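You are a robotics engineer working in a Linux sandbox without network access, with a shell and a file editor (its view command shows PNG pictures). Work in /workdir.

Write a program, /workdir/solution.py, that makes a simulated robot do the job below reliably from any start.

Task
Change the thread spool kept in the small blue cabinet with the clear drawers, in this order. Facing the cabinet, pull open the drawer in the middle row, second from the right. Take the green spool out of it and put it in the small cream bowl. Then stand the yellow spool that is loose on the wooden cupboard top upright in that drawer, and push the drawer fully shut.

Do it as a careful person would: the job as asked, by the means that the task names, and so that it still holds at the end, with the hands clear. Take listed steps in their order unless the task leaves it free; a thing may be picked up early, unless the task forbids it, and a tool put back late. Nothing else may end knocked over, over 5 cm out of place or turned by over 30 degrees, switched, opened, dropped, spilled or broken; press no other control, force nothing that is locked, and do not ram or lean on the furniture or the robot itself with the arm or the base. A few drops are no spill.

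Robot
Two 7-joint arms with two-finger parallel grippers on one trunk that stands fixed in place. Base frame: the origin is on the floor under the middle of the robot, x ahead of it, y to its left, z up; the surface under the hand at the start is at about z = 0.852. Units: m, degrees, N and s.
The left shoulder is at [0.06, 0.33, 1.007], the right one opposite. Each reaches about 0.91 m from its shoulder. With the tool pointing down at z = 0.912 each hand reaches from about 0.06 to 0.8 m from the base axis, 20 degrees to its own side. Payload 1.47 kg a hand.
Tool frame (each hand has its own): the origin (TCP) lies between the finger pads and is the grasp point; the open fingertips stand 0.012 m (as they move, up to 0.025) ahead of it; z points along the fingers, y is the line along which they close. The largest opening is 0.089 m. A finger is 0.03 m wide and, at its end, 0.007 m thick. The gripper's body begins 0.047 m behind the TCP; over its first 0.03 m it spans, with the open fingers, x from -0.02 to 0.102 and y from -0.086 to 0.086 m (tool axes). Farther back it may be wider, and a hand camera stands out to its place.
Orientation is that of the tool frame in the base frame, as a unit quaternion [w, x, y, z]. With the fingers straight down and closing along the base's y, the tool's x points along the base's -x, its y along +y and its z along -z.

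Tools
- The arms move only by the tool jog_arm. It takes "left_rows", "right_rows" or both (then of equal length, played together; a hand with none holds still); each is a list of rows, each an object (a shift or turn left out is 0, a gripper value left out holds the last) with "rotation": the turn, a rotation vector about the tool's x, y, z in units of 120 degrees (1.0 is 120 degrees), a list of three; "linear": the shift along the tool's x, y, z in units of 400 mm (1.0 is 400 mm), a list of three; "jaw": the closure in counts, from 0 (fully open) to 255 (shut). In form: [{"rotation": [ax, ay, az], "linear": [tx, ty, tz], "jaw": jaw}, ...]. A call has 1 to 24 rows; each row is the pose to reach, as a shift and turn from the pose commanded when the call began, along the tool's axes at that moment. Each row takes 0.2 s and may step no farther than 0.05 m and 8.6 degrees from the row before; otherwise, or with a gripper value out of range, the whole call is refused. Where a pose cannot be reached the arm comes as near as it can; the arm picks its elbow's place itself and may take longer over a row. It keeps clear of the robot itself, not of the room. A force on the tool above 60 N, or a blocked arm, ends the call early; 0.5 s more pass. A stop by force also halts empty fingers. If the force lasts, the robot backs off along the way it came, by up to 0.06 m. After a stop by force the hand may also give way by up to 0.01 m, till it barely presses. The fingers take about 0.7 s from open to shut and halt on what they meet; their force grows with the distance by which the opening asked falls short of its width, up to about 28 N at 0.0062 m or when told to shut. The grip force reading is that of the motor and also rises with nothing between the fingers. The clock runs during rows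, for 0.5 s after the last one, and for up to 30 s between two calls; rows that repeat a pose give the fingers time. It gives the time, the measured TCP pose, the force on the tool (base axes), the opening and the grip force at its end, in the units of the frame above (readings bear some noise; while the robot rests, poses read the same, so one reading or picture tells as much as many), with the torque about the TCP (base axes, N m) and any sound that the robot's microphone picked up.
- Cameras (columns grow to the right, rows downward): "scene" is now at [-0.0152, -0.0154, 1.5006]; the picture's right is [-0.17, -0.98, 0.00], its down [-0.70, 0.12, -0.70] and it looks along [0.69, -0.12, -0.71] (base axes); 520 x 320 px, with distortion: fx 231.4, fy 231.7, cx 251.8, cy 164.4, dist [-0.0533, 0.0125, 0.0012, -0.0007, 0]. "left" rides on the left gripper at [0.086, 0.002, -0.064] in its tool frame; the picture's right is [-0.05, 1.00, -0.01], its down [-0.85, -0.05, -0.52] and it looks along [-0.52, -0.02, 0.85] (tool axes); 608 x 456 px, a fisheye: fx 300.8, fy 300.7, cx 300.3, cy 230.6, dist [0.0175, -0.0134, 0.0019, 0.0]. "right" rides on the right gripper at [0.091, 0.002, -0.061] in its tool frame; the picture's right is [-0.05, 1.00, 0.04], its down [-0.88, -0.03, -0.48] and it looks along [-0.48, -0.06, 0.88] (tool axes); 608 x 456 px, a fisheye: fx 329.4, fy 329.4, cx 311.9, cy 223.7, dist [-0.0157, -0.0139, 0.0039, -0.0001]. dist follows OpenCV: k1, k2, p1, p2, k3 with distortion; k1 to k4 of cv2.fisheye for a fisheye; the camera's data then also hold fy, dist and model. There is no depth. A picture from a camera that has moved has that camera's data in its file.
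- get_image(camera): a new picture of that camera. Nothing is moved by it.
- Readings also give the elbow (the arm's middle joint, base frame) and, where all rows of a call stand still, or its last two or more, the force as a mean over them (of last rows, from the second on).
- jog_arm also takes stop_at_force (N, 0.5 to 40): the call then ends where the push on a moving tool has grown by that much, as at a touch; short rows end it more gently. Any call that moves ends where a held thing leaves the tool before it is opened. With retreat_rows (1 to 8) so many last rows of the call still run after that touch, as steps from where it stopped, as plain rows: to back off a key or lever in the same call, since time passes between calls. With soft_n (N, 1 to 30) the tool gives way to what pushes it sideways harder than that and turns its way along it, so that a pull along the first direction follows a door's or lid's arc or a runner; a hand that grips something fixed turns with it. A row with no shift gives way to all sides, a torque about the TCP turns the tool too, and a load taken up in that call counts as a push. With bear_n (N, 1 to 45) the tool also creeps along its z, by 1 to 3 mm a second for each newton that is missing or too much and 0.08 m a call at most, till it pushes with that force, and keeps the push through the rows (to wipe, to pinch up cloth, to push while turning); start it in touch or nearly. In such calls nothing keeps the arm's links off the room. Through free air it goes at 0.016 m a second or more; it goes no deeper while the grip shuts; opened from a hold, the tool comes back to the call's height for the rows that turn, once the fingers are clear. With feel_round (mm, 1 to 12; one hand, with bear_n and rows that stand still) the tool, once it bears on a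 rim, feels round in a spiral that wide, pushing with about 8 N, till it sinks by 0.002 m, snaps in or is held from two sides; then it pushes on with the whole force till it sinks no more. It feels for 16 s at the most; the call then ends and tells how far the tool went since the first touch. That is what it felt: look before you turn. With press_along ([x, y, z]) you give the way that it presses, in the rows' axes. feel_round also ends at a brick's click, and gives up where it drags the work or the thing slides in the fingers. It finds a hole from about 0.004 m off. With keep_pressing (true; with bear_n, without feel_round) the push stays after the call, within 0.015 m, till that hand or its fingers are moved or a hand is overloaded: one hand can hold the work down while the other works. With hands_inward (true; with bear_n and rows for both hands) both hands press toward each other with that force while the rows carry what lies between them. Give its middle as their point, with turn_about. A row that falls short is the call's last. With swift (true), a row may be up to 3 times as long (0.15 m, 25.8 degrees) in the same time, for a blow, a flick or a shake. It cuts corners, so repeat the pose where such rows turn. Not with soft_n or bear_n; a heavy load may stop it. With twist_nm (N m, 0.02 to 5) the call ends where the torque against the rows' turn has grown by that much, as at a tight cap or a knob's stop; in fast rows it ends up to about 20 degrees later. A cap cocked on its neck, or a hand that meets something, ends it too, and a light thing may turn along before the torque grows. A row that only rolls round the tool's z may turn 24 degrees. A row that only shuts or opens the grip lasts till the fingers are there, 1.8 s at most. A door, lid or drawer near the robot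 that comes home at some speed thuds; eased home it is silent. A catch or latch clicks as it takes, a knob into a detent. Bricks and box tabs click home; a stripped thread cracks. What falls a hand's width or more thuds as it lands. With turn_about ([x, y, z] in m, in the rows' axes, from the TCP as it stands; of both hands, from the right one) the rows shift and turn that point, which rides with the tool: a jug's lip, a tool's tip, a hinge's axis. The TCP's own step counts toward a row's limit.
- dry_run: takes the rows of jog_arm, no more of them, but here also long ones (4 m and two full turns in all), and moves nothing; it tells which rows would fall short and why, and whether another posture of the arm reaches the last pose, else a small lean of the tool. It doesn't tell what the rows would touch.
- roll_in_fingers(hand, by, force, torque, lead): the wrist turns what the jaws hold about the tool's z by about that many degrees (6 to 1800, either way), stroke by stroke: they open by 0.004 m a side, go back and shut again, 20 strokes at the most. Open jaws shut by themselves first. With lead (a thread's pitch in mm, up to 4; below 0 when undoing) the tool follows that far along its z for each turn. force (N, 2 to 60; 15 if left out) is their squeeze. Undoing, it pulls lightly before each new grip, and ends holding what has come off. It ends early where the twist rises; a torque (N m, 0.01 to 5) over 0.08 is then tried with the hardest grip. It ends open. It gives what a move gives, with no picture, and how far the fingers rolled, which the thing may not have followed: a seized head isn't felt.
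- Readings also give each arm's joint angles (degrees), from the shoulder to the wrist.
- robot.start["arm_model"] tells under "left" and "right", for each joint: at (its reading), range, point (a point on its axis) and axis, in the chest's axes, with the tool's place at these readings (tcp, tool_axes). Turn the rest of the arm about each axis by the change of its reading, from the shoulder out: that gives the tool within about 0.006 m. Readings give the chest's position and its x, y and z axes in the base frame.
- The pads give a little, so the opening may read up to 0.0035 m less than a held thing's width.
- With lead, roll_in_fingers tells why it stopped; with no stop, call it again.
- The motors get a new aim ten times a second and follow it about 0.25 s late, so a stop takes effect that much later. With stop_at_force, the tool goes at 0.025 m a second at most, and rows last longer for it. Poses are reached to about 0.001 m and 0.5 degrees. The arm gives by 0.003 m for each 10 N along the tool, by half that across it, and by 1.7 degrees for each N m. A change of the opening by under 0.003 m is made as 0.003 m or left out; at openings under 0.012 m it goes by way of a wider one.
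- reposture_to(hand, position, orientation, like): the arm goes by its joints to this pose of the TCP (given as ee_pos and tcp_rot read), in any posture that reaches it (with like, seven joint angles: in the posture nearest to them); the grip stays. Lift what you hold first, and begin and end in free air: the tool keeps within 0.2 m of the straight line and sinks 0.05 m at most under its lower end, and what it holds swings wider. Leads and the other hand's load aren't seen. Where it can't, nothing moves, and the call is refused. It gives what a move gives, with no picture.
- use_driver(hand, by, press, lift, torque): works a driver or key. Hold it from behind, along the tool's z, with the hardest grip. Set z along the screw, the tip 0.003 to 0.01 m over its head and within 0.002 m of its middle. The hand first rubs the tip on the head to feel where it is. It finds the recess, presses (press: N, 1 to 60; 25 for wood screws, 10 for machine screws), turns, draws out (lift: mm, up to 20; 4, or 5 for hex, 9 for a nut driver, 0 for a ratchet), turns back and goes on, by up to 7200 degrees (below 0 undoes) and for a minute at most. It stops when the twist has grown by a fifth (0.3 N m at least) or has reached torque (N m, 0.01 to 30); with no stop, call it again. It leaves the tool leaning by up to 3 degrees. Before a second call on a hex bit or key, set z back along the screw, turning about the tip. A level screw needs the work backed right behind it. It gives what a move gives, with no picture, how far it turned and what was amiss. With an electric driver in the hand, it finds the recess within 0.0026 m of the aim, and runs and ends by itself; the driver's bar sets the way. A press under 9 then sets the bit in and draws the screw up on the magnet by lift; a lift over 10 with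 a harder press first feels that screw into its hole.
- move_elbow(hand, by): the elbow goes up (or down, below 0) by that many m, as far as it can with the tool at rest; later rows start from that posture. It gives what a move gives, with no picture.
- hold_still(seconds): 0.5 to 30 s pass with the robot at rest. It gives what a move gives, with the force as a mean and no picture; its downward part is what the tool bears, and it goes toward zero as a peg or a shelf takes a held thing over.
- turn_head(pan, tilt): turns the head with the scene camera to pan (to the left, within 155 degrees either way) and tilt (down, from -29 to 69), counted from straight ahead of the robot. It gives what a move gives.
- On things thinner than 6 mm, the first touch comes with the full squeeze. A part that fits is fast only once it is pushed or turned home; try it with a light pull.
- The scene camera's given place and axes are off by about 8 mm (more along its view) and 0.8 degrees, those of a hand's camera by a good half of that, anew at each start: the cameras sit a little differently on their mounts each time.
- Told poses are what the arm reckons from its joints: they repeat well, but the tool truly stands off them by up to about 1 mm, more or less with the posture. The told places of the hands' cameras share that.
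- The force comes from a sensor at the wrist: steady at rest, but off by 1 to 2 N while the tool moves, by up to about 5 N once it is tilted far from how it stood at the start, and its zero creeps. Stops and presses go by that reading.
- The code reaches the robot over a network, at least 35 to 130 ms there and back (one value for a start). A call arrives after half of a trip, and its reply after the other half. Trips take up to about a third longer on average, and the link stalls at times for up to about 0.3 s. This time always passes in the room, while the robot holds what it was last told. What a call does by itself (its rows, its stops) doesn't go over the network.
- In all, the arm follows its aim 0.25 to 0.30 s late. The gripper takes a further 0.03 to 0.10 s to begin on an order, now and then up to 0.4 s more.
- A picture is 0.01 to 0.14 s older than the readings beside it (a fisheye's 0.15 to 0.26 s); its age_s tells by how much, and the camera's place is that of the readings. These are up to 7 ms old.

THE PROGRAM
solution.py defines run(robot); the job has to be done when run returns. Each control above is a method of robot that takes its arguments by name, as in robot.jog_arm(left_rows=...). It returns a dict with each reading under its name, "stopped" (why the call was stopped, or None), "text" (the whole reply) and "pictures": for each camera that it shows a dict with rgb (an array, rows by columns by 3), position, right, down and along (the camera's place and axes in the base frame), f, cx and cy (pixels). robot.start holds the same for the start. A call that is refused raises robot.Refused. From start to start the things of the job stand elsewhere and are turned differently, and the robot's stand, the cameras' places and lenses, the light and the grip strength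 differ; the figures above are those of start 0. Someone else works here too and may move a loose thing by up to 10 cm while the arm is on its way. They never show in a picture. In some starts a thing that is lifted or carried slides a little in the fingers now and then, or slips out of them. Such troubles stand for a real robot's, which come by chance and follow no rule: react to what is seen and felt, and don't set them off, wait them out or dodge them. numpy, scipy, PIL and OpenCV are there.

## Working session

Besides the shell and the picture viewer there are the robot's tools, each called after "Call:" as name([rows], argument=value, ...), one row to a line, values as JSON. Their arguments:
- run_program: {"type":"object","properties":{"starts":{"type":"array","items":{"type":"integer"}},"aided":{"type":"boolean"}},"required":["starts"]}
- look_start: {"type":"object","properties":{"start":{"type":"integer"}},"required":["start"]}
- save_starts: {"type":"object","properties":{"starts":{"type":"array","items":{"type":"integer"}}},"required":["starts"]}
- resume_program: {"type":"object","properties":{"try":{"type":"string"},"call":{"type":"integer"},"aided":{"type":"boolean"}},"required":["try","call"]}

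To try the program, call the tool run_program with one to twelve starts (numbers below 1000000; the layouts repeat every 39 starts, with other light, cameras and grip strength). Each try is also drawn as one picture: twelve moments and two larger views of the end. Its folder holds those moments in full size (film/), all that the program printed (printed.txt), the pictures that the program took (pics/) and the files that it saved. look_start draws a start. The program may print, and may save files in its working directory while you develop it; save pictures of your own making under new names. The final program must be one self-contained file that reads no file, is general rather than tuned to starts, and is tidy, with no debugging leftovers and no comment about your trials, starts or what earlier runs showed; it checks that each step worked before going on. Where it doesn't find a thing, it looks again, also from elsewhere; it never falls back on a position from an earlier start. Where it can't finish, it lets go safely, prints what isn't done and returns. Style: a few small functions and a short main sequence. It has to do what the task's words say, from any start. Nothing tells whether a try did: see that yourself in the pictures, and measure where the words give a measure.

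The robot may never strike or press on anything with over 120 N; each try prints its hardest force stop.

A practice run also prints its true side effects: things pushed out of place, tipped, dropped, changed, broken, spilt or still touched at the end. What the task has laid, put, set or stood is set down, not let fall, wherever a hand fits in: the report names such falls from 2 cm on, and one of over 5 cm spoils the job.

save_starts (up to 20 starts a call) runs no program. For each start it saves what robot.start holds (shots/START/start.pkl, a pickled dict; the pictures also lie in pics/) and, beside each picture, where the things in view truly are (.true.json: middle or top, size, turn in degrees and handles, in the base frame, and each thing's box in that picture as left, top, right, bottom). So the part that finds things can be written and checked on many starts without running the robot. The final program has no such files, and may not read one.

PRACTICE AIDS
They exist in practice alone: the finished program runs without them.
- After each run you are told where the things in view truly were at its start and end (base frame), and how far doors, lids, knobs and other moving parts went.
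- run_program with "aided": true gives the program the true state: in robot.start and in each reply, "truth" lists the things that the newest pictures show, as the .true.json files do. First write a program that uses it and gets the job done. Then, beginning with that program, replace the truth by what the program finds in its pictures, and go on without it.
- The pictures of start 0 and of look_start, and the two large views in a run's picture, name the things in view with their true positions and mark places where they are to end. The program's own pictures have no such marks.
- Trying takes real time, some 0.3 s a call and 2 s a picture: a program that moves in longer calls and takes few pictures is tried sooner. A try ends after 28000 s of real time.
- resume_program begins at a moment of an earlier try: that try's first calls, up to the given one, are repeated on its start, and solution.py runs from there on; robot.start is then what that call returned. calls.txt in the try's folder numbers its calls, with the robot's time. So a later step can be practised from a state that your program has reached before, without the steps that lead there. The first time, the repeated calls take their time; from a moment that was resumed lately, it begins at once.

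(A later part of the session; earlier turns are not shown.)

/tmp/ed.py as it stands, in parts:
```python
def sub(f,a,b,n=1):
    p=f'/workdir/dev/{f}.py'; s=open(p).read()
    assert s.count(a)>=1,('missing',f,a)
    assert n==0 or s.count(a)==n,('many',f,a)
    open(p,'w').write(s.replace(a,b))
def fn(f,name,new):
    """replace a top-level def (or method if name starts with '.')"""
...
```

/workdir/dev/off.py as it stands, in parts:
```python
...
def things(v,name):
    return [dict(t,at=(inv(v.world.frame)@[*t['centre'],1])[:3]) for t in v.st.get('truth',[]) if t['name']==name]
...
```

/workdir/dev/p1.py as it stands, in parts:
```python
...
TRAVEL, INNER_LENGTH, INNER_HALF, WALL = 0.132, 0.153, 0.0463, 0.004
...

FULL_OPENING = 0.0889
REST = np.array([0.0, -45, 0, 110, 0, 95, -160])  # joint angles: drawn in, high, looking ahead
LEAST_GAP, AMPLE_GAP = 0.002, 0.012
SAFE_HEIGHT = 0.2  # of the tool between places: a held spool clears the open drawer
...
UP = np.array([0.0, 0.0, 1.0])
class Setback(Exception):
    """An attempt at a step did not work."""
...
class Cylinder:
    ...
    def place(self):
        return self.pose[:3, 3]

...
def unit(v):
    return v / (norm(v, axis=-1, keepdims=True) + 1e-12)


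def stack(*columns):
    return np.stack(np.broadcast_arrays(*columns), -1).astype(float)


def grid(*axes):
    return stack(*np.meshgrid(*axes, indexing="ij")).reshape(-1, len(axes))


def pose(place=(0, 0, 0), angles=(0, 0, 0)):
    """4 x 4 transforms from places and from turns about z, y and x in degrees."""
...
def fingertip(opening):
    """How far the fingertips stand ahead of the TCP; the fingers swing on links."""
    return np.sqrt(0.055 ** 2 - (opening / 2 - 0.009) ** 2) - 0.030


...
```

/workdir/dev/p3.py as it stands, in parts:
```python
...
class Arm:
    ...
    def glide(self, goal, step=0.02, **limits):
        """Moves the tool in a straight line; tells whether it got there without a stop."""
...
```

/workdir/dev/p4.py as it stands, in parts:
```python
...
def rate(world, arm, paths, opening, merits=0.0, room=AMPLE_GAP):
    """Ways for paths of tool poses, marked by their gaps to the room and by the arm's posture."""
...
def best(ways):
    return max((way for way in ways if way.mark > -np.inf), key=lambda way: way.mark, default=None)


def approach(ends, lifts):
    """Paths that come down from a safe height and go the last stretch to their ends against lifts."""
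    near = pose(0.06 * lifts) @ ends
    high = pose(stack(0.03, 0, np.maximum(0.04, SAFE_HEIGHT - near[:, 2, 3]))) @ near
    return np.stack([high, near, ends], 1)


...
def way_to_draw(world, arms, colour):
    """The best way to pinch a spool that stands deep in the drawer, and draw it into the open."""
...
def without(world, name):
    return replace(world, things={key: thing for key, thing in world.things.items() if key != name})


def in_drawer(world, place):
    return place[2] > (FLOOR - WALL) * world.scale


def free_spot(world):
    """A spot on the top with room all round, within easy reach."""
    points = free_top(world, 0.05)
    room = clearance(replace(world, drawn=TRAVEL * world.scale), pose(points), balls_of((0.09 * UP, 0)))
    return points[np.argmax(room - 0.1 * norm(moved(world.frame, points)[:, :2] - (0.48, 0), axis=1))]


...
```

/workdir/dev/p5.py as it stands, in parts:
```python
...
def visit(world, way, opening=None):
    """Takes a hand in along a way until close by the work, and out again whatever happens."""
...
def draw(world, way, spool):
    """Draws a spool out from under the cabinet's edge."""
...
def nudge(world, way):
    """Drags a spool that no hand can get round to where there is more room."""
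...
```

```bash
cd /workdir && cat dev/p5.py; cat dev/hook.py; cat mk.sh
```

```text
# ---------------------------------------------------------------- working

@contextmanager
def visit(world, way, opening=None):
    """Takes a hand in along a way until close by the work, and out again whatever happens."""
    if not way:
        raise Setback("no arm has room to get there")
    arm, drawn = way.arm, world.drawn
    if opening is not None:
        arm.grip(opening)
    go(arm, way.joints)
    try:
        if not arm.glide(way.poses[1], stop_at_force=10):
            raise Setback("something is in the way")
        yield arm, way.poses[2]
    finally:
        for stage in way.poses[1::-1]:
            arm.glide(pose((world.drawn - drawn, 0, 0)) @ stage, 0.012)


def slide_drawer(world, arms, goal):
    """Pulls the drawer to its stop by the tab, or pushes its front with the fingers beside the tab."""
    width, pull = 2 * TAB_HALF * world.scale, goal > AJAR
    front = measure_drawer(world, arms) if pull else TRAVEL * world.scale
    turns, corner = grid([0], np.arange(20, 66, 5), [180]), pose((0.015, 0, -fingertip(width + 0.012)))
    paths = dragging(pose((front + 0.007, 0, TAB_HEIGHT * world.scale - 0.002), turns) @ corner,
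                     (goal - front - 0.007 * (not pull), 0, 0))
    way = best(way for arm in arms for way in rate(replace(world, drawn=-0.01), arm, paths, width + 0.012,
                                                   -abs(turns[:, 1] - 35) / 50))
    world.drawn = front + 0.007 * (not pull)
    with visit(world, way, width + 0.012) as (arm, start):
        if not arm.glide(start, stop_at_force=6):
            raise Setback("the fingers did not get round the tab")
        if pull:
            arm.grip(width - 0.012)
        arm.touch(way.poses[3], 10, 0.001 if goal == AJAR else 0.012)
        there = abs(arm.tool - way.poses[3])[0, 3] < 0.005 and arm.opening > width - 0.007
        world.drawn = goal if there else world.drawn + (arm.tool - start)[0, 3]
        if pull:
            arm.grip(width + 0.012)
    if not there:
        raise Setback("the drawer did not go all the way")


def draw(world, way, spool):
    """Draws a spool out from under the cabinet's edge."""
    opening = 2 * (spool.radius + LEAST_GAP)
    with visit(world, way, opening) as (arm, end):
        arm.glide(end, stop_at_force=5)
        arm.grip(0)
        arm.glide(way.poses[3], stop_at_force=8)
        arm.grip(opening)
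        arm.glide(way.poses[4], 0.006)


def nudge(world, way):
    """Drags a spool that no hand can get round to where there is more room."""
    with visit(world, way, 0.002) as (arm, end):
        if not arm.touch(end, 2):
            raise Setback("the spool's top was not felt")
        drag = (way.poses[3] - end)[:3, 3] - 0.0007 * UP
        goal = pose(drag) @ arm.tool
        arm.glide(goal, 0.002, stop_at_force=12)
        if (arm.tool - goal)[2, 3] > 0.0025:  # it tilts instead of sliding: ease it onto its side
            arm.glide(pose(0.015 * unit(drag)) @ goal, 0.002, stop_at_force=12)
        arm.glide(way.poses[4], 0.006)


def take(world, way, colour):
    """Picks a spool up, after a last look whether it is still there."""
    spool = world.things[colour]
    with visit(world, way, opening_for(without(world, colour), way, spool)) as (arm, end):
        view = arm.look()
        end_on = abs(unit(view.eye[:3, 3] - spool.place) @ spool.axis) > 0.9
        seen = spool if end_on else see(world, [view], colour)
        if not seen or norm(seen.place - spool.place) > 0.01 or abs(seen.axis @ spool.axis) < 0.95:
            raise Setback(f"the {colour} spool is no longer where it was")
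        aside = np.clip((seen.place - spool.place) @ end[:3, 1], -way.gap / 2, way.gap / 2)
        if not arm.glide(end @ pose((0, aside, 0)), stop_at_force=5):
            raise Setback(f"the fingers did not get round the {colour} spool")
        arm.load = replace(spool, pose=inv(end) @ spool.pose)
        arm.grip(0)
    if not arm.load:
        raise Setback(f"the {colour} spool did not come along")
    del world.things[colour]


def put(world, arm, colour, spots):
    """Sets the held spool down on the first of these spots that it can get to."""
    ways = (ways_to_put(world, arm, arm.load, inv(arm.load.pose)[None], spot)[0] for spot in spots)
    way = next(filter(None, ways), None)
    with visit(world, way) as (_, end):
        view, bowl = arm.look(), world.things["bowl"]
        if over_bowl(world, end[:3, 3]) and not in_drawer(world, end[:3, 3]):
            seen = see(world, [view], "bowl")
            if not seen or norm(seen.place - bowl.place) > 0.015:
                raise Setback("the bowl is no longer where it was")
        if not arm.touch(end, 3, 0.016) or not arm.load:
            raise Setback(f"the {colour} spool did not come to rest")
        spool, arm.load = replace(arm.load, pose=arm.tool @ arm.load.pose), None
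        arm.grip(opening_for(world, way, spool))
        world.things[colour] = spool


def stow(world, arms, colour):
    """Looks whether a spool is where it belongs; if not, makes one move toward that."""
    holder = next((arm for arm in arms if arm.load), None)
    if colour == "green" and not locate(world, [holder] if holder else arms, "bowl"):
        raise Setback("the bowl is not to be seen")
    if holder:
        return put(world, holder, colour, spots_for(world, colour))
    spool, wide = locate(world, arms, colour), TRAVEL * world.scale
    settings = sorted((wide, AJAR), key=lambda drawn: abs(drawn - world.drawn))
    if not spool or (in_drawer(world, spool.place) and world.drawn != wide):
        slide_drawer(world, arms, AJAR if world.drawn == wide else wide)
        raise Setback(f"the {colour} spool is not to be seen")
    inside = in_drawer(world, spool.place)
    if (inside and spool.upright) if colour == "yellow" else (not inside and over_bowl(world, spool.place)):
        return True
    for choice, drawn in itertools.product((0, 1), [wide] if inside else settings):
        then = replace(world, drawn=drawn)
        way = way_to_take(then, arms, colour, spots_for(then, colour)[choice])
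        if way and drawn != world.drawn:
            return slide_drawer(world, arms, drawn)
        if way:
            take(world, way, colour)
            return put(world, way.arm, colour, spots_for(world, colour))
    if not inside and world.drawn != AJAR:
        return slide_drawer(world, arms, AJAR)
    way = inside and spool.upright and way_to_draw(world, arms, colour)
    return draw(world, way, spool) if way else nudge(world, way_to_nudge(world, arms, colour))


def open_drawer(world, arms):
    slide_drawer(world, arms, TRAVEL * world.scale)
    return True


def shut_drawer(world, arms):
    slide_drawer(world, arms, 0)
    return measure_drawer(world, arms) < 0.005


def withdraw(world, arms):
    """Sets down a spool that is still held, and takes both hands clear."""
    for arm in arms:
        if arm.load:
            put(world, arm, "held", [free_spot(world)])
        if abs(arm.joints - REST).max() > 15:
            arm.travel(REST)
    return True


def persist(step, tries=10):
    """Repeats a step until it reports that it is done."""
    for _ in range(tries):
        try:
            if step():
                return True
        except Setback as setback:
            print(f"Trying again: {setback}")
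    return False


def wake(robot):
    world, state = World(), dict(robot.start)
    left, right = arms = [Arm(robot, name, state, world) for name in ("left", "right")]
    left.partner, right.partner = right, left
    return world, arms


def run(robot):
    world, arms = wake(robot)
    steps = {"find the cabinet and the bowl": lambda: survey(robot, world, arms),
             "open the drawer": lambda: open_drawer(world, arms),
             "put the green spool in the bowl": lambda: stow(world, arms, "green"),
             "stand the yellow spool in the drawer": lambda: stow(world, arms, "yellow"),
             "shut the drawer": lambda: shut_drawer(world, arms)}
    undone = list(itertools.dropwhile(lambda name: persist(steps[name]), steps))
    persist(lambda: withdraw(world, arms))
    print("Not done: " + "; ".join(undone) if undone else "The spool is changed and the drawer is shut.")


import pickle as _pk, time as _tm
np.set_printoptions(precision=1,suppress=True,linewidth=200)
_G={}
def _log(*a): print(*a,file=SPY.log,flush=True)
def _true(name):
    return [dict(t,at=(inv(_G['w'].frame)@[*t['centre'],1])[:3]) for t in SPY.st.get('truth') or [] if t['name']==name]
def _near(name,p):
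    return min(_true(name),key=lambda t:norm(t['at']-p),default=None)
def _ang(T): return np.round(Rotation.from_matrix(T[:3,:3]).as_euler('ZYX',degrees=True)[:2]).astype(int)
class _Spy:
    def __init__(s,robot): s._r=robot; s.start=robot.start; s.Refused=robot.Refused; s.n=0; s.c=0; s.st=dict(robot.start); s.log=open('log.txt','w'); _pk.dump(dict(robot.start),open('start.pkl','wb'))
    def __getattr__(s,name):
        def f(**k):
            s.c+=1
            try: o=getattr(s._r,name)(**k)
            except s._r.Refused as e:
                _log(s.c,name,'REFUSED',e); raise
            s.st.update(o); w=_G['w']
            if name=='get_image':
                _pk.dump({'pic':o['pictures'][k['camera']],'cam':k['camera'],'st':{a:v for a,v in s.st.items() if a!='pictures'},'w':dict(frame=w.frame,scale=w.scale,drawn=w.drawn,things={n:vars(t) for n,t in w.things.items() if t},others=[vars(t) for t in w.others]),'arms':{a.name:dict(mount=a.mount,cast=a.cast,load=a.load and vars(a.load)) for a in _G['arms']}},open(f"snap{s.n:02d}_{k['camera']}.pkl",'wb')); _log(s.c,'SNAP',s.n,k['camera']); s.n+=1
            elif name!='hold_still':
                h=k.get('hand') or ('left' if 'left_rows' in k else 'right'); rows=k.get(h+'_rows',[{}]); a=_G['arms'][h=='right']
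                T=pose(o[h+'_ee_pos']); T[:3,:3]=Rotation.from_quat(np.roll(o[h+'_tcp_rot'],-1)).as_matrix(); T=inv(w.frame)@T; x=''
                if a.load:
                    p=(T@a.load.pose)[:3,3]; t=_near('thread spool',p)
                    if t: x='load %s tilt %s'%((t['at']-p)*1000,t['tilt'])
                _log(s.c,o['clock'],name[:3],h[0],k.get('stop_at_force',''),'j%d'%rows[-1]['jaw'] if 'jaw' in rows[-1] else '',T[:3,3]*1000,_ang(T),'F',w.frame[:3,:3].T@o[h+'_wrist_force'],'op %.1f'%(1000*o[h+'_opening']),'dq %d'%abs(np.subtract(k['like'],o[h+'_joint angles'])).max() if 'like' in k else 'q%s'%np.int32(o[h+'_joint angles']),x,('STOP '+o['stopped'][:70]) if o['stopped'] else '',[v for a,v in o.items() if 'sound' in a or 'heard' in a] or '')
            return o
        return f
def _wrap(name,after):
    f=globals().get(name)
    def g(*a,**k):
        r=f(*a,**k); after(r,*a); return r
    if f: globals()[name]=g
def _seen(r,w,views,name='bowl'):
    t=r and _near('small bowl' if name=='bowl' else 'thread spool',r.place)
    _log('# see',name,len(views),'q',np.int32(np.array(getattr(w,'q',0))*100),r and (np.r_[r.place,r.radius,r.height]*1000),r and r.upright,*(['err',np.r_[r.place-t['at'],r.radius-t['size'][0]/2,r.height-t['size'][2]]*1000,t['tilt']] if t else []))
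def _cab(r,w,views):
    t=_near('middle third trimmings cabinet drawer',0)
    _log('# cab',r and round(float(r),2),round(w.scale,3),*(['err',(np.array([.009*w.scale+t['now'],0,TAB_HEIGHT*w.scale])-(inv(w.frame)@[*t['handles'][0],1])[:3])*1000] if t else []))
_wrap('wake',lambda r,*a:_G.update(w=r[0],arms=r[1]))
_wrap('see_spool',_seen); _wrap('see_bowl',_seen); _wrap('fit_cabinet',_cab); _wrap('spot_cabinet',_cab)
_wrap('see_drawer',lambda r,*a:_log('# drawer %.1f'%(r*1000),[t['now']*1000 for t in _true('middle third trimmings cabinet drawer')]))
_wrap('see_others',lambda r,*a:_log('# others',*[np.r_[o.place[:2],o.radius,o.height]*1000 for o in r]))
_wrap('see_load',lambda r,*a:_log('# load',r and (r.place*1000,_ang(r.pose))))
_wrap('visit',lambda r,w,way,*a:_log('# way',way and (way.arm.name,_ang(way.poses[2]),'gap %.1f mark %.1f'%(way.gap*1000,way.mark))))
_print=print
def print(*a,**k):
    _print(*a,**k)
    if 'file' not in k: _print('#!',*a,file=SPY.log,flush=True)
_run=run
def run(robot):
    global SPY
    SPY=_Spy(robot); t=_tm.process_time()
    try: _run(SPY)
    finally: print('cpu',round(_tm.process_time()-t),'calls',SPY.c); SPY.log.close()
cd /workdir; cat dev/p1.py dev/p2.py dev/p3.py dev/p4.py dev/p5.py "$@" dev/hook.py > solution.py; python3 -c "import solution"
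```

```bash
cd /workdir && sh mk.sh; cat /tmp/c6.py; echo ------; cat /tmp/t4.py; echo -----; cat dev/plan.py; echo ----; cat /tmp/g3.py; nproc; ls runs | tail -30
```

```text
exec(open('/workdir/dev/off.py').read())
np.set_printoptions(precision=0)
E=[]
for f,c in spool_cases(sys.argv[1]):
    v=snap_view(f)
    if not v: continue
    r=see_spool(v.world,[v],c); T=things(v,'thread spool'); q=v.world.q*100
    if not r:
        if q.max()>15: print('none',v.name,c,q)
        continue
    t=min(T,key=lambda t:norm(t['at']-r.place),default=None)
    if not t or norm(t['at']-r.place)>.006 or r.upright!=(t['tilt']<45 or t['tilt']>135): print('bad',v.name,c,q,r.place*1000,t and t['at']*1000); continue
    d=t['at']-v.eye[:3,3]; u=unit(d*[1,1,0]); e=r.place-t['at']; q=np.sort(q)
    E.append([e@u*1000,np.cross(u,e)[2]*1000,1000*(r.radius-t['size'][0]/2),1000*(r.height-t['size'][2]),q[-1],q[-1]-q[-2]])
E=np.array(E); np.set_printoptions(precision=1); print(len(E),E.mean(0),E.std(0),E.min(0),E.max(0),sep='\n')
------
exec(open('/workdir/dev/plan.py').read())
for s in map(int,sys.argv[1:]):
    w,arms,now=setup(s); o=[s]; t0=time.time()
    for c in('green','yellow'):
        if c not in w.things: o+=['| no',c]; continue
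        sp=w.things[c]
        for i in (0,1):
            spot=spots_for(w,c)[i]; way=way_to_take(w,arms,c,spot)
            if way: break
        o+=['|',c[0],'RELAY'*i,say(way)]
        w.things.pop(c)
        if way:
            h=inv(sp.pose)@way.poses[2]; tip=(h@[0,0,fingertip(2*sp.radius),1])
            o+=['d%.0f'%((sp.height/2-tip[2])*1000),'>',say(ways_to_put(w,way.arm,sp,h[None],spot)[0])]
    print(*o,'%.0fs'%(time.time()-t0),flush=True)
-----
exec(open('/workdir/dev/off.py').read())
for _p in '345': exec(compile(open(f'/workdir/dev/p{_p}.py').read(),f'/workdir/dev/p{_p}.py','exec'))
class Stub:
    def __init__(s,n): s.start=pickle.load(open(f'/workdir/shots/{n}/start.pkl','rb'))
def setup(s):
    w,arms=wake(Stub(s)); t=true_world(s); w.frame,w.scale=t.frame,t.scale; k=w.scale; T=truth(s)
    for a in arms: a.state[a.name+'_joint angles']=REST
    now=[t for t in T if t['name']=='middle third trimmings cabinet drawer'][0]['now']; w.drawn=TRAVEL*k
    w.others=[Cylinder(pose((-0.04*k,0.54*k,0)),.04,.235)]
    for t in T:
        if 'centre' not in t: continue
        p=(inv(w.frame)@[*t['centre'],1])[:3]
        if t['name']=='drying timer': w.others.append(Cylinder(pose(p),.04,.08))
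        if t['name']=='small bowl': w.things['bowl']=Cylinder(pose(p),t['size'][0]/2,t['size'][2])
        if t['name']=='thread spool':
            if p[2]>.05 and abs(p[1])<.05 and p[2]<.13: w.things['green']=Cylinder(pose(p+[w.drawn-now,0,0]),t['size'][0]/2,t['size'][2])
            elif p[2]<.05 and (p[0]>0 or p[1]>.169*k): w.things['yellow']=Cylinder(pose(p),t['size'][0]/2,t['size'][2])
    return w,arms,now
def say(way):
    if not way: return 'NONE'
    e=way.poses[2]; a=Rotation.from_matrix(e[:3,:3]).as_euler('ZYX',degrees=True)
    return '%s y%d p%d %s gap%.1f m%.1f'%(way.arm.name[0],round(a[0]),round(a[1]),'up' if norm((way.poses[1]-e)[:2,3])<1e-4 else 'ax',way.gap*1000,way.mark)
def at_snap(d,n):
    """world and arms as the run had them at a snapshot"""
    p=pickle.load(open(glob.glob('%s/snap%02d_*.pkl'%(d,n))[0],'rb')); r=Stub(0); r.start=pickle.load(open(d+'/start.pkl','rb'))
    w,arms=wake(r); q=p['w']; w.frame,w.scale,w.drawn=q['frame'],q['scale'],q['drawn']
    w.things={n:Cylinder(**t) for n,t in q['things'].items()}; w.others=[Cylinder(**t) for t in q['others']]
    for a in arms: a.state.update(p['st']); m=p['arms'][a.name]; a.mount,a.cast=m['mount'],m['cast']
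    return w,arms
def closest(w,T,balls,n=3):
    P=moved(T,balls[:,:3]); B,R=solids(w); D=np.array([norm(P-np.clip(P,lo,hi),axis=1)-balls[:,3] for lo,hi in B])
    return [(int(i),round(D[i].min()*1000,1),np.int32(balls[D[i].argmin()]*1000).tolist()) for i in np.argsort(D.min(1))[:n]]
----
exec(open('/workdir/dev/plan.py').read())
for s,x,y in ((11,-1.8,-13.2),(12,6.4,11.3),(18,-4.2,11.7),(11,-8,0),(11,-8,12),(11,0,18),(28,-8,12),(3,-6,10)):
    w,arms,now=setup(s); k=w.scale; r,h=(.0145,.044) if s==18 else (.014,.042) if s not in(28,3) else (.0155,.047)
    w.things['green']=sp=Cylinder(pose((x/1000,y/1000,FLOOR*k+h/2)),r,h); t0=time.time()
    way=way_to_draw(w,arms,'green')
    print(s,x,y,say(way),way and (np.int32(way.joints),np.int32(way.arm.solve(way.poses[2:3],way.joints[None])[0][0]),np.round((inv(way.poses[2])@sp.pose)[:3,3]*1000)),'%.1f'%(time.time()-t0))
2
015_start17
015_start26
015_start29
015_start5
016_start1
016_start28
016_start29
016_start3
016_start30
016_start7
017_start11
017_start12
017_start13
017_start15
017_start18
017_start19
017_start20
017_start21
018_start11
018_start18
018_start23
018_start24
018_start31
018_start36
018_start37
019_start30
020_start30
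021_start30
022_start5
023_start5
```

```bash
cd /workdir && cat dev/off.py; echo ----; cat dev/mkres.py; echo ----; cat lg.sh brief.sh gs.sh; cat /tmp/ed.py; echo; cat /tmp/cov.py
```

```text
import sys,pickle,time,json,glob; sys.path.insert(0,'/workdir/dev')
from vis0 import true_cab,cab_from,load,save,truth
for _p in '12': exec(compile(open(f'/workdir/dev/p{_p}.py').read(),f'/workdir/dev/p{_p}.py','exec'))
class FakeArm:
    def __init__(s,world,name): s.world=world; s.name=name; s.mount=np.eye(4)
    def at(s,st):
        q=st[s.name+'_tcp_rot']; T=pose(st[s.name+'_ee_pos']); T[:3,:3]=Rotation.from_quat([*q[1:],q[0]]).as_matrix()
        s.tool=inv(s.world.frame)@T; s.opening=st[s.name+'_opening']; return s
def cab_err(w,x):
    E=inv(pose(x[:3],(np.degrees(x[3]),0,0)))@w.frame
    return np.r_[(moved(E,np.array([[0,0,0.115*w.scale]]))[0]-[0,0,0.115*x[4]])*1000,np.degrees(E[1,0]),(w.scale/x[4]-1)*100]
import re,os
np.set_printoptions(precision=3,suppress=True,linewidth=200)
def true_world(s):
    x=true_cab(s); w=World(); w.frame=pose(x[:3],(np.degrees(x[3]),0,0)); w.scale=x[4]; return w
def run_views(d,cal=True):
    s=int(d.rstrip('/').split('start')[-1]); w=true_world(s)
    arms={n:FakeArm(w,n) for n in('left','right')}; V=[]
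    for f in sorted(glob.glob(d+'/snap*.pkl')):
        p=pickle.load(open(f,'rb')); a=arms[p['cam']].at(p['st']) if p['cam'] in arms else None
        v=View(p['pic'],w,a); v.st=p['st']; v.name=f[5:].replace('.pkl','').replace('start','s').replace('snap',''); V.append(v)
    for a in arms.values():
        vs=[v for v in V if v.arm is a and v.opening>0.08][:3]
        if vs and cal: calibrate(a,vs)
        if vs: a.cast=np.nanmedian([[v.reader(t)(drawer_outlines(0.012)[1::2]*w.scale) for t in v.tints] for v in vs],(0,2))
    for v in V:
        if v.arm: v.hidden[:]=0; v.hide_fingers()
    return s,w,V
def things(v,name):
    return [dict(t,at=(inv(v.world.frame)@[*t['centre'],1])[:3]) for t in v.st.get('truth',[]) if t['name']==name]
def zoom(v,P,half=None,size=380,marks=()):
    u=stack(*v.pixels(P)); c=(u.max(0)+u.min(0))/2; half=half or 0.8*np.ptp(u,axis=0).max(); g=size/2/half
    M=np.array([[g,0,size/2-g*c[0]],[0,g,size/2-g*c[1]]])
    im=cv2.warpAffine(np.ascontiguousarray(v.picture['rgb']),M,(size,size),flags=cv2.INTER_CUBIC)
    for Q,col in((P,(255,0,0)),*marks):
        for p in stack(*v.pixels(Q))@M[:,:2].T+M[:,2]: cv2.circle(im,tuple(np.int32(np.round(p))),1,col,-1)
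    return im
def cyl(T,r,h,share=.77):
    a=np.linspace(0,6.283,24,endpoint=False)
    return moved(T,np.vstack([stack(r*np.cos(a),r*np.sin(a),z) for z in(-h/2,h/2)]))
def sheet(ims,cols,out='/tmp/m.png'):
    ims=ims+[0*ims[0]]*(-len(ims)%cols)
    cv2.imwrite(out,np.vstack([np.hstack(ims[i:i+cols]) for i in range(0,len(ims),cols)])[...,::-1])
def snap_view(f):
    """view with the run's own estimates"""
    p=pickle.load(open(f,'rb'))
    if 'w' not in p or p['cam']=='scene': return None
    d=p['w']; w=World(d['frame'],d['scale'],d['drawn'],{n:Cylinder(**t) for n,t in d['things'].items()},[Cylinder(**t) for t in d['others']])
    a=FakeArm(w,p['cam']).at(p['st']); m=p['arms'][p['cam']]; a.mount,a.cast=m['mount'],m['cast']; a.load=m['load'] and Cylinder(**m['load'])
    v=View(p['pic'],w,a); v.st=p['st']; v.name=f[5:].replace('.pkl','').replace('start','s').replace('snap',''); return v
def spool_cases(pat='runs/0*'):
    """(view,colour) for each single-view spool fit logged"""
    out=[]
    for d in sorted(glob.glob(pat)):
        if not os.path.exists(d+'/log.txt'): continue
        last=None
        for l in open(d+'/log.txt'):
            m=re.search(r'SNAP (\d+) (\w+)',l)
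            if m: last='%s/snap%02d_%s.pkl'%(d,int(m[1]),m[2])
            m=re.match(r'# see (green|yellow) 1 ',l)
            if m: out.append((last,m[1]))
    return out
def survey_views(d):
    n=None
    for l in open(d+'/log.txt'):
        m=re.search(r'SNAP (\d+)',l)
        if m: n=int(m[1])
        if l.startswith('# others'): break
    F=sorted(glob.glob(d+'/snap*.pkl')); ref=pickle.load(open(F[n+1],'rb')); w=snap_view(F[n+1]).world; V=[]
    st=pickle.load(open(d+'/start.pkl','rb'))
    for p in [dict(pic=st['pictures'][c],cam=c,st=st) for c in('left','right')]+[pickle.load(open(f,'rb')) for f in F[:n+1]]:
        if p['cam']=='scene': continue
        a=FakeArm(w,p['cam']).at(p['st']); m=ref['arms'][p['cam']]; a.mount,a.cast=m['mount'],m['cast']
        V.append(View(p['pic'],w,a)); V[-1].st=p['st']
    return w,V
----
"""mkres.py rundir snap body.py : solution.py that resumes with the run's world and runs exp(world,arms)"""
import sys,pickle,glob,base64,zlib,subprocess
d,n,body=sys.argv[1:]; p=pickle.load(open(glob.glob('%s/snap%02d_*.pkl'%(d,int(n)))[0],'rb')); st=pickle.load(open(d+'/start.pkl','rb'))
for c in st['pictures'].values(): c['rgb']=c['rgb'][:8,:8]
blob=base64.b64encode(zlib.compress(pickle.dumps((st,p['w'],p['arms']))))
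subprocess.run(['sh','mk.sh'])
open('solution.py','a').write('''
def _run(robot):
    import base64,zlib
    st,q,A=_pk.loads(zlib.decompress(base64.b64decode(%r)))
    robot.start={**st,**robot.start,'pictures':st['pictures']}
    w,arms=wake(robot); w.frame,w.scale,w.drawn=q['frame'],q['scale'],q['drawn']
    w.things={n:Cylinder(**t) for n,t in q['things'].items()}; w.others=[Cylinder(**t) for t in q['others']]
    for a in arms: m=A[a.name]; a.mount,a.cast=m['mount'],m['cast']
    exp(w,arms)
'''%blob+open(body).read())
----
# lg.sh dir [grep pattern]
sed 's/  */ /g; s/\[ /[/g; s/ \]/]/g; s/STOP stopped in row/STOP/; s/array//g; s/: the force on the tool changed.*//' $1/log.txt | grep -E "${2:-.}" | cut -c1-${3:-170}
# brief.sh dirs...
for d in "$@"; do echo "== $d"; sh lg.sh $d '^#!|^# way|^# others|^# cab|^# drawer|REFUSED' 130 | sed "s/# way (//; s/'//g; s/ mark -[0-9.]*)//; s/(\[//; s/\]),//; s/# //; s/left,/L/; s/right,/R/" | tr '\n' '|'; echo; done
# gs.sh dir : spool sightings and ways on one line
sh lg.sh $1 '^# see (green|yellow) 1|^#!|^# way' 170 | sed -E "s/# see (.)[a-z]* 1 q \[[^]]*\] /\1/; s/ [-0-9.]+ [-0-9.]+\] True err.*/]/; s/ [-0-9.]+ [-0-9.]+\] False err.*/]lying/; s/\.[0-9]*//g; s/# way \(//; s/'//g; s/ mark -[0-9.]*\)//; s/\(\[//; s/\]\),//; s/left,/L/; s/right,/R/; s/#! //; s/Trying again/TA/" | tr '\n' '|'; echo
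def sub(f,a,b,n=1):
    p=f'/workdir/dev/{f}.py'; s=open(p).read()
    assert s.count(a)>=1,('missing',f,a)
    assert n==0 or s.count(a)==n,('many',f,a)
    open(p,'w').write(s.replace(a,b))
def fn(f,name,new):
    """replace a top-level def (or method if name starts with '.')"""
    import re
    p=f'/workdir/dev/{f}.py'; s=open(p).read()
    if name[0]=='.':
        m=re.search(r'^    def %s\(.*?(?=\n\n    def |\n\n    @|\n\n\n|\n\Z)'%name[1:],s,re.S|re.M)
    else: m=re.search(r'^def %s\(.*?(?=\n\n\n|\n\Z)'%name,s,re.S|re.M)
    open(p,'w').write(s[:m.start()]+new.strip('\n')+s[m.end():])

import os; os.environ['OMP_NUM_THREADS']=os.environ['OPENBLAS_NUM_THREADS']='1'
exec(open('/workdir/dev/plan.py').read())
from multiprocessing import Pool
def one(a):
    s,x,y=a; w,arms,now=setup(s); k=w.scale; r,h=.0157*k,.047*k
    w.things['green']=sp=Cylinder(pose((x/1000*k,y/1000*k,FLOOR*k+h/2)),r,h)
    for c in (0,1):
        way=way_to_take(w,arms,'green',spots_for(w,'green')[c])
        if way: return 'TR'[c]+'%d'%min(9,way.gap*1000)
    for n,f in (('D','way_to_draw'),('O','way_to_roll'),('N','way_to_nudge')):
        way=f in globals() and globals()[f](w,arms,'green')
        if way: return n+'%d'%min(9,way.gap*1000)
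    return '--'
X=[-9,0,8,16,24,32,45,70,95,104,112]; Y=[0,8,14,18,22,26,30]
for s in map(int,sys.argv[1:]):
    with Pool() as p: R=np.reshape(p.map(one,[(abs(s),x,y*np.sign(s)) for y in Y for x in X],1),(len(Y),-1))
    print(s,X)
    for y,r in zip(Y,R): print('%2d'%y,*r)
```

```bash
cd /workdir && export OMP_NUM_THREADS=1 OPENBLAS_NUM_THREADS=1; (time python3 /tmp/t4.py $(seq 0 19) > /tmp/t4a.txt 2>&1 &  python3 /tmp/t4.py $(seq 20 38) > /tmp/t4b.txt 2>&1; wait); cat /tmp/t4a.txt /tmp/t4b.txt; python3 /tmp/g3.py
```

```text
0 | g  l y0 p30 up gap6.8 m-13.7 d16 > l y0 p30 ax gap12.0 m-4.6 | y  r y135 p10 up gap12.0 m-12.6 d26 > r y30 p10 up gap10.1 m-4.3 4s
1 | no green | y  r y30 p10 up gap12.0 m-12.1 d26 > r y30 p10 up gap12.0 m-4.1 3s
2 | no green | y  l y-60 p40 ax gap12.0 m-13.7 d14 > l y0 p40 up gap12.0 m-4.2 1s
3 | g  l y0 p40 up gap6.1 m-14.3 d9 > l y15 p40 up gap12.0 m-4.2 | y  r y0 p40 ax gap12.0 m-14.1 d9 > r y0 p40 up gap12.0 m-4.2 4s
4 | no green | y  l y-30 p10 up gap12.0 m-12.0 d26 > l y0 p10 up gap12.0 m-4.1 4s
5 | no green | y  r y-30 p10 up gap11.1 m-12.2 d26 > r y30 p10 up gap11.8 m-4.2 2s
6 | no green | y  r y-15 p10 up gap12.0 m-12.1 d26 > r y30 p10 up gap11.4 m-4.2 3s
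7 | g  l y30 p0 up gap3.8 m-14.1 d26 > l y60 p0 up gap9.2 m-4.4 | y  l y75 p30 up gap12.0 m-12.9 d16 > l y0 p30 up gap12.0 m-4.1 2s
8 | g RELAY l y0 p10 up gap5.4 m-12.8 d26 > l y-45 p10 up gap12.0 m-4.1 | y  l y30 p40 up gap10.7 m-13.6 d14 > l y0 p40 up gap8.1 m-4.6 2s
9 | no green | y  r y-30 p20 up gap12.0 m-12.2 d25 > r y15 p20 up gap11.0 m-4.2 3s
10 | g  l y-75 p10 up gap2.4 m-14.9 d19 > l y30 p10 up gap11.9 m-4.2 | y  l y-30 p10 up gap12.0 m-12.1 d26 > l y0 p10 up gap11.9 m-4.1 5s
11 | no green | y  r y-15 p10 up gap12.0 m-12.1 d26 > r y30 p10 up gap11.9 m-4.1 4s
12 | no green | y  r y0 p0 up gap11.2 m-12.5 d26 > r y-30 p0 up gap11.8 m-4.3 2s
13 | g  l y90 p10 up gap5.1 m-13.3 d26 > l y-15 p10 up gap8.8 m-4.4 | y  r y-30 p10 up gap12.0 m-12.2 d26 > r y-45 p10 up gap12.0 m-4.2 3s
14 | g  l y0 p20 up gap10.8 m-12.2 d25 > l y0 p20 up gap12.0 m-4.1 | y  r y15 p20 up gap10.6 m-12.3 d25 > r y0 p20 up gap12.0 m-4.2 4s
15 | g  l y0 p10 up gap11.2 m-12.3 d26 > l y0 p10 up gap9.8 m-4.4 | y  r y-60 p10 up gap12.0 m-12.1 d26 > r y30 p10 up gap11.8 m-4.2 5s
16 | g  l y0 p20 ax gap12.0 m-12.9 d17 > l y-30 p20 up gap12.0 m-4.1 | y RELAY NONE 3s
17 | g RELAY NONE | y  l y-15 p10 up gap12.0 m-12.0 d26 > l y15 p10 up gap12.0 m-4.1 5s
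18 | no green | y  l y-15 p10 up gap12.0 m-12.1 d26 > l y0 p10 up gap12.0 m-4.1 3s
19 | g  l y0 p10 up gap5.5 m-13.0 d26 > l y-15 p10 up gap10.0 m-4.3 | y  l y30 p10 up gap12.0 m-12.1 d26 > l y0 p10 up gap12.0 m-4.1 4s
20 | no green | y  l y-15 p10 up gap12.0 m-12.1 d26 > l y45 p10 up gap12.0 m-4.2 4s
21 | g  l y0 p20 ax gap12.0 m-12.5 d25 > l y-30 p20 up gap12.0 m-4.1 | y  r y-15 p10 up gap12.0 m-12.1 d26 > r y15 p10 up gap12.0 m-4.1 6s
22 | g  l y-45 p10 up gap5.3 m-13.9 d24 > l y-15 p10 up gap9.6 m-4.4 | y  l y15 p20 ax gap12.0 m-12.7 d25 > l y0 p20 up gap9.7 m-4.3 2s
23 | no green | y  l y30 p20 ax gap2.9 m-14.8 d20 > l y0 p20 up gap12.0 m-4.1 0s
24 | no green | y  l y0 p10 up gap12.0 m-12.2 d26 > l y30 p10 up gap10.6 m-4.3 2s
25 | g  l y0 p20 ax gap10.0 m-13.0 d17 > l y-30 p20 up gap12.0 m-4.1 | y  r y30 p20 up gap12.0 m-12.8 d25 > r y15 p20 up gap9.4 m-4.4 4s
26 | g RELAY NONE | y  r y-15 p20 up gap12.0 m-12.5 d25 > r y30 p20 ax gap12.0 m-4.6 5s
27 | g  l y30 p10 up gap4.2 m-13.8 d19 > l y-15 p10 up gap12.0 m-4.1 | y  r y-15 p10 up gap12.0 m-12.0 d26 > r y30 p10 up gap12.0 m-4.1 5s
28 | g  l y75 p50 ax gap4.3 m-17.3 d11 > l y-15 p50 up gap5.2 m-5.1 | y  r y0 p10 up gap12.0 m-12.2 d26 > r y30 p10 up gap10.4 m-4.3 4s
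29 | g RELAY NONE | y  r y105 p20 up gap11.8 m-12.8 d17 > r y30 p20 up gap12.0 m-4.1 1s
30 | g RELAY NONE | y  r y-30 p10 up gap12.0 m-12.0 d26 > r y15 p10 up gap12.0 m-4.1 5s
31 | no green | y  l y-15 p10 up gap12.0 m-12.1 d26 > l y45 p10 up gap12.0 m-4.1 3s
32 | g RELAY NONE | y  l y0 p10 up gap12.0 m-12.0 d26 > l y0 p10 up gap11.7 m-4.1 3s
33 | no green | y  l y-15 p10 up gap12.0 m-12.1 d26 > l y15 p10 up gap12.0 m-4.1 3s
34 | g  l y0 p30 up gap10.8 m-13.7 d16 > l y-15 p30 ax gap8.2 m-5.0 | y  l y-30 p10 up gap12.0 m-12.1 d26 > l y0 p10 up gap10.8 m-4.2 4s
35 | g RELAY NONE | y  r y-30 p10 up gap12.0 m-12.0 d26 > r y30 p10 up gap12.0 m-4.1 4s
36 | no green | y  r y0 p10 up gap12.0 m-12.0 d26 > r y30 p10 up gap12.0 m-4.1 3s
37 | no green | y  r y-45 p10 up gap10.8 m-12.5 d26 > r y-45 p10 up gap10.9 m-4.4 2s
38 | g RELAY NONE | y  l y-15 p10 up gap12.0 m-12.1 d26 > l y45 p10 up gap12.0 m-4.1 3s
11 -1.8 -13.2 l y-165 p-35 ax gap2.2 m-11.7 (array([ 31, -15,   1, 145, -48,  37,  90], dtype=int32), array([ 22,   5,   0, 138, -70,  24, 106], dtype=int32), array([ 8.,  0., 25.])) 3.9
12 6.4 11.3 r y160 p-38 ax gap4.4 m-10.5 (array([ 47,  37,  -1,  75, -40,  60,  89], dtype=int32), array([ 41,  50,  -1,  67, -42,  52,  89], dtype=int32), array([ 3.,  0., 23.])) 4.0
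18 -4.2 11.7 l y165 p-37 ax gap2.8 m-12.0 (array([ 19, -19,   0, 154, -11,   7,  13], dtype=int32), array([  9,   9,   0, 133, -87,  -5,  81], dtype=int32), array([ 9.,  0., 25.])) 3.5
11 -8 0 r y-180 p-35 ax gap2.7 m-11.5 (array([ 57,  19,  -1, 105, -43,  40,  82], dtype=int32), array([ 52,  34,  -1,  97, -49,  31,  85], dtype=int32), array([ 9.,  0., 23.])) 3.4
11 -8 12 NONE None 3.1
11 0 18 NONE None 3.0
28 -8 12 NONE None 3.2
3 -6 10 l y170 p-42 ax gap2.1 m-12.1 (array([ 23,  38,   0,  69, -12,  29,  17], dtype=int32), array([22, 67,  0, 33, -8, 37, 13], dtype=int32), array([ 5.,  0., 29.])) 3.4
real	1m6.830s
user	1m5.569s
sys	0m1.018s
```

```bash
cd /workdir && cp -r dev /tmp/dev_bak2 && cat > /tmp/e1.py <<'EOF'
exec(open('/tmp/ed.py').read())
fn('p4','dragging','''
def dragging(starts, *shifts):
    """Paths that come in along the fingers to these poses, make some shifts, and go out again."""
    lifts, stops = -starts[:, :3, 2], pose(np.cumsum(shifts, 0)) @ starts[:, None]
    return np.hstack([approach(starts, lifts), stops, approach(stops[:, -1], lifts)[:, 1::-1]])
''')
fn('p4','way_to_nudge','''
def way_to_roll(world, arms, colour):
    """The best way to roll a standing spool between one pad and the drawer's side, out of a corner."""
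    spool, ways = world.things[colour], []
    side, forth = np.sign([spool.place[1], 0.6 * world.drawn - spool.place[0]])
    press = np.array([0, side * (INNER_HALF * world.scale + 0.005 - spool.radius) - spool.place[1], 0])
    pitch, flip, depth = grid(np.arange(0, 46, 5), [0, 180], np.arange(0.014, 0.04, 0.006)).T
    for lead in (-0.004, 0.001, 0.006, 0.012):
        flange = spool.place + (-forth * lead, side * (STRADDLE / 2 - spool.radius - 0.005), spool.height / 2)
        starts = pose(flange, stack(0, pitch, 180)) @ pose(stack(0, 0, depth - fingertip(STRADDLE)), stack(flip, 0, 0))
        paths = dragging(starts, press, (2 * forth * (lead + 0.014), 0, 0), (0, -side * 0.005, 0))
        ways += [way for arm in arms
                 for way in rate(without(world, colour), arm, paths, STRADDLE, np.log(depth * (lead + 0.01)))]
    return best(ways)


def way_to_nudge(world, arms, colour):
    """The best way to set the shut fingertips on a spool and drag it into the open."""
    spool, inside = world.things[colour], in_drawer(world, world.things[colour].place)
    drag = (((0.55 * world.drawn, 0, 0) if inside else free_spot(world)) - spool.place) * (0.8, 0.8, 0)
    drag *= min(1, 0.04 / norm(drag))
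    length = np.array([0.005, 0, 0]) if spool.upright else 0.45 * spool.height * spool.axis
    turn, pitch, back, along = grid(np.arange(-90, 91, 45), np.arange(15, 56, 10),
                                    np.linspace(-0.006, spool.radius - 0.006, 12), [-1, 0, 1]).T
    top = spool.place + UP * (0.004 + (spool.height / 2 if spool.upright else spool.radius))
    starts = (pose(top + np.outer(along, length) - np.outer(back, unit(drag)), stack(turn, pitch, 180))
              @ pose((-0.015, 0, -fingertip(0))))
    paths = dragging(starts, -0.004 * UP, drag, 0.004 * UP)
    merits = 300 * back - abs(along) - abs(turn) / 100 - abs(pitch - 35) / 50
    return best(way for arm in arms for way in rate(without(world, colour), arm, paths, 0, merits))
''')
sub('p1','FULL_OPENING = 0.0889\n','FULL_OPENING = 0.0889\nSTRADDLE = 0.066  # an opening that takes in a spool and the drawer\'s side\n')
fn('p5','nudge','''
def rub(world, way, opening):
    """Presses a finger lightly on a spool that no hand can get round, and takes it along a little."""
    with visit(world, way, opening) as (arm, start):
        press, drag, release = np.diff(way.poses[2:6, :3, 3], axis=0)
        arm.glide(start, stop_at_force=4)
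        if arm.glide(pose(0.005 * unit(press)) @ way.poses[3], 0.001, stop_at_force=2):
            raise Setback("the spool was not felt")
        arm.glide(pose(0.0008 * unit(press)) @ arm.tool)
        arm.glide(pose(drag) @ arm.tool, 0.003, stop_at_force=12)
        arm.glide(pose(release) @ arm.tool, 0.002)
        arm.glide(way.poses[6], 0.006)
''')
sub('p5','''    way = inside and spool.upright and way_to_draw(world, arms, colour)
    return draw(world, way, spool) if way else nudge(world, way_to_nudge(world, arms, colour))
''','''    return bring_out(world, arms, colour)
''')
sub('p5','''def take(world''','''def bring_out(world, arms, colour):
    """Moves a spool that can't be picked up where it is to where there is more room."""
    spool = world.things[colour]
    if spool.upright and in_drawer(world, spool.place):
        if way := way_to_draw(world, arms, colour):
            return draw(world, way, spool)
        if way := way_to_roll(world, arms, colour):
            return rub(world, way, STRADDLE)
    return rub(world, way_to_nudge(world, arms, colour), 0.002)


def take(world''')
EOF
python3 /tmp/e1.py && sh mk.sh && python3 --version && time python3 /tmp/cov.py 11 -30
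```

```text
Python 3.13.15
11 [-9, 0, 8, 16, 24, 32, 45, 70, 95, 104, 112]
 0 D2 D5 T3 T4 T6 T9 T9 T9 T9 T7 T4
 8 D2 D4 T3 T4 T5 T5 T5 T8 T9 T5 T4
14 -- D3 D3 T2 T2 T4 T3 T6 T7 T2 O2
18 -- D2 D2 T2 T2 T2 T2 T3 T4 O8 O2
22 -- -- -- D2 D3 D2 O9 T3 T3 O8 O2
26 -- -- -- N2 N3 O5 O9 O5 T2 O8 O2
30 -- -- -- N2 N3 O5 O9 O5 O9 O8 O2
-30 [-9, 0, 8, 16, 24, 32, 45, 70, 95, 104, 112]
 0 D3 D6 T4 T7 T9 T9 T7 T9 T9 T7 T4
 8 -- D3 T3 T4 T6 T6 T7 T7 T7 T5 T4
14 -- D3 D4 T2 T2 T4 T5 T8 T9 T4 T2
18 -- D2 D3 T2 T4 T2 T3 T4 T6 T2 O4
22 -- -- D3 D3 T3 T3 T2 T2 T2 T2 O4
26 -- -- -- N2 O2 O3 T2 T2 T3 O5 O4
30 -- -- -- N2 O2 O3 O9 T3 T2 O5 O4
real	3m31.568s
user	6m38.146s
sys	0m18.272s
```

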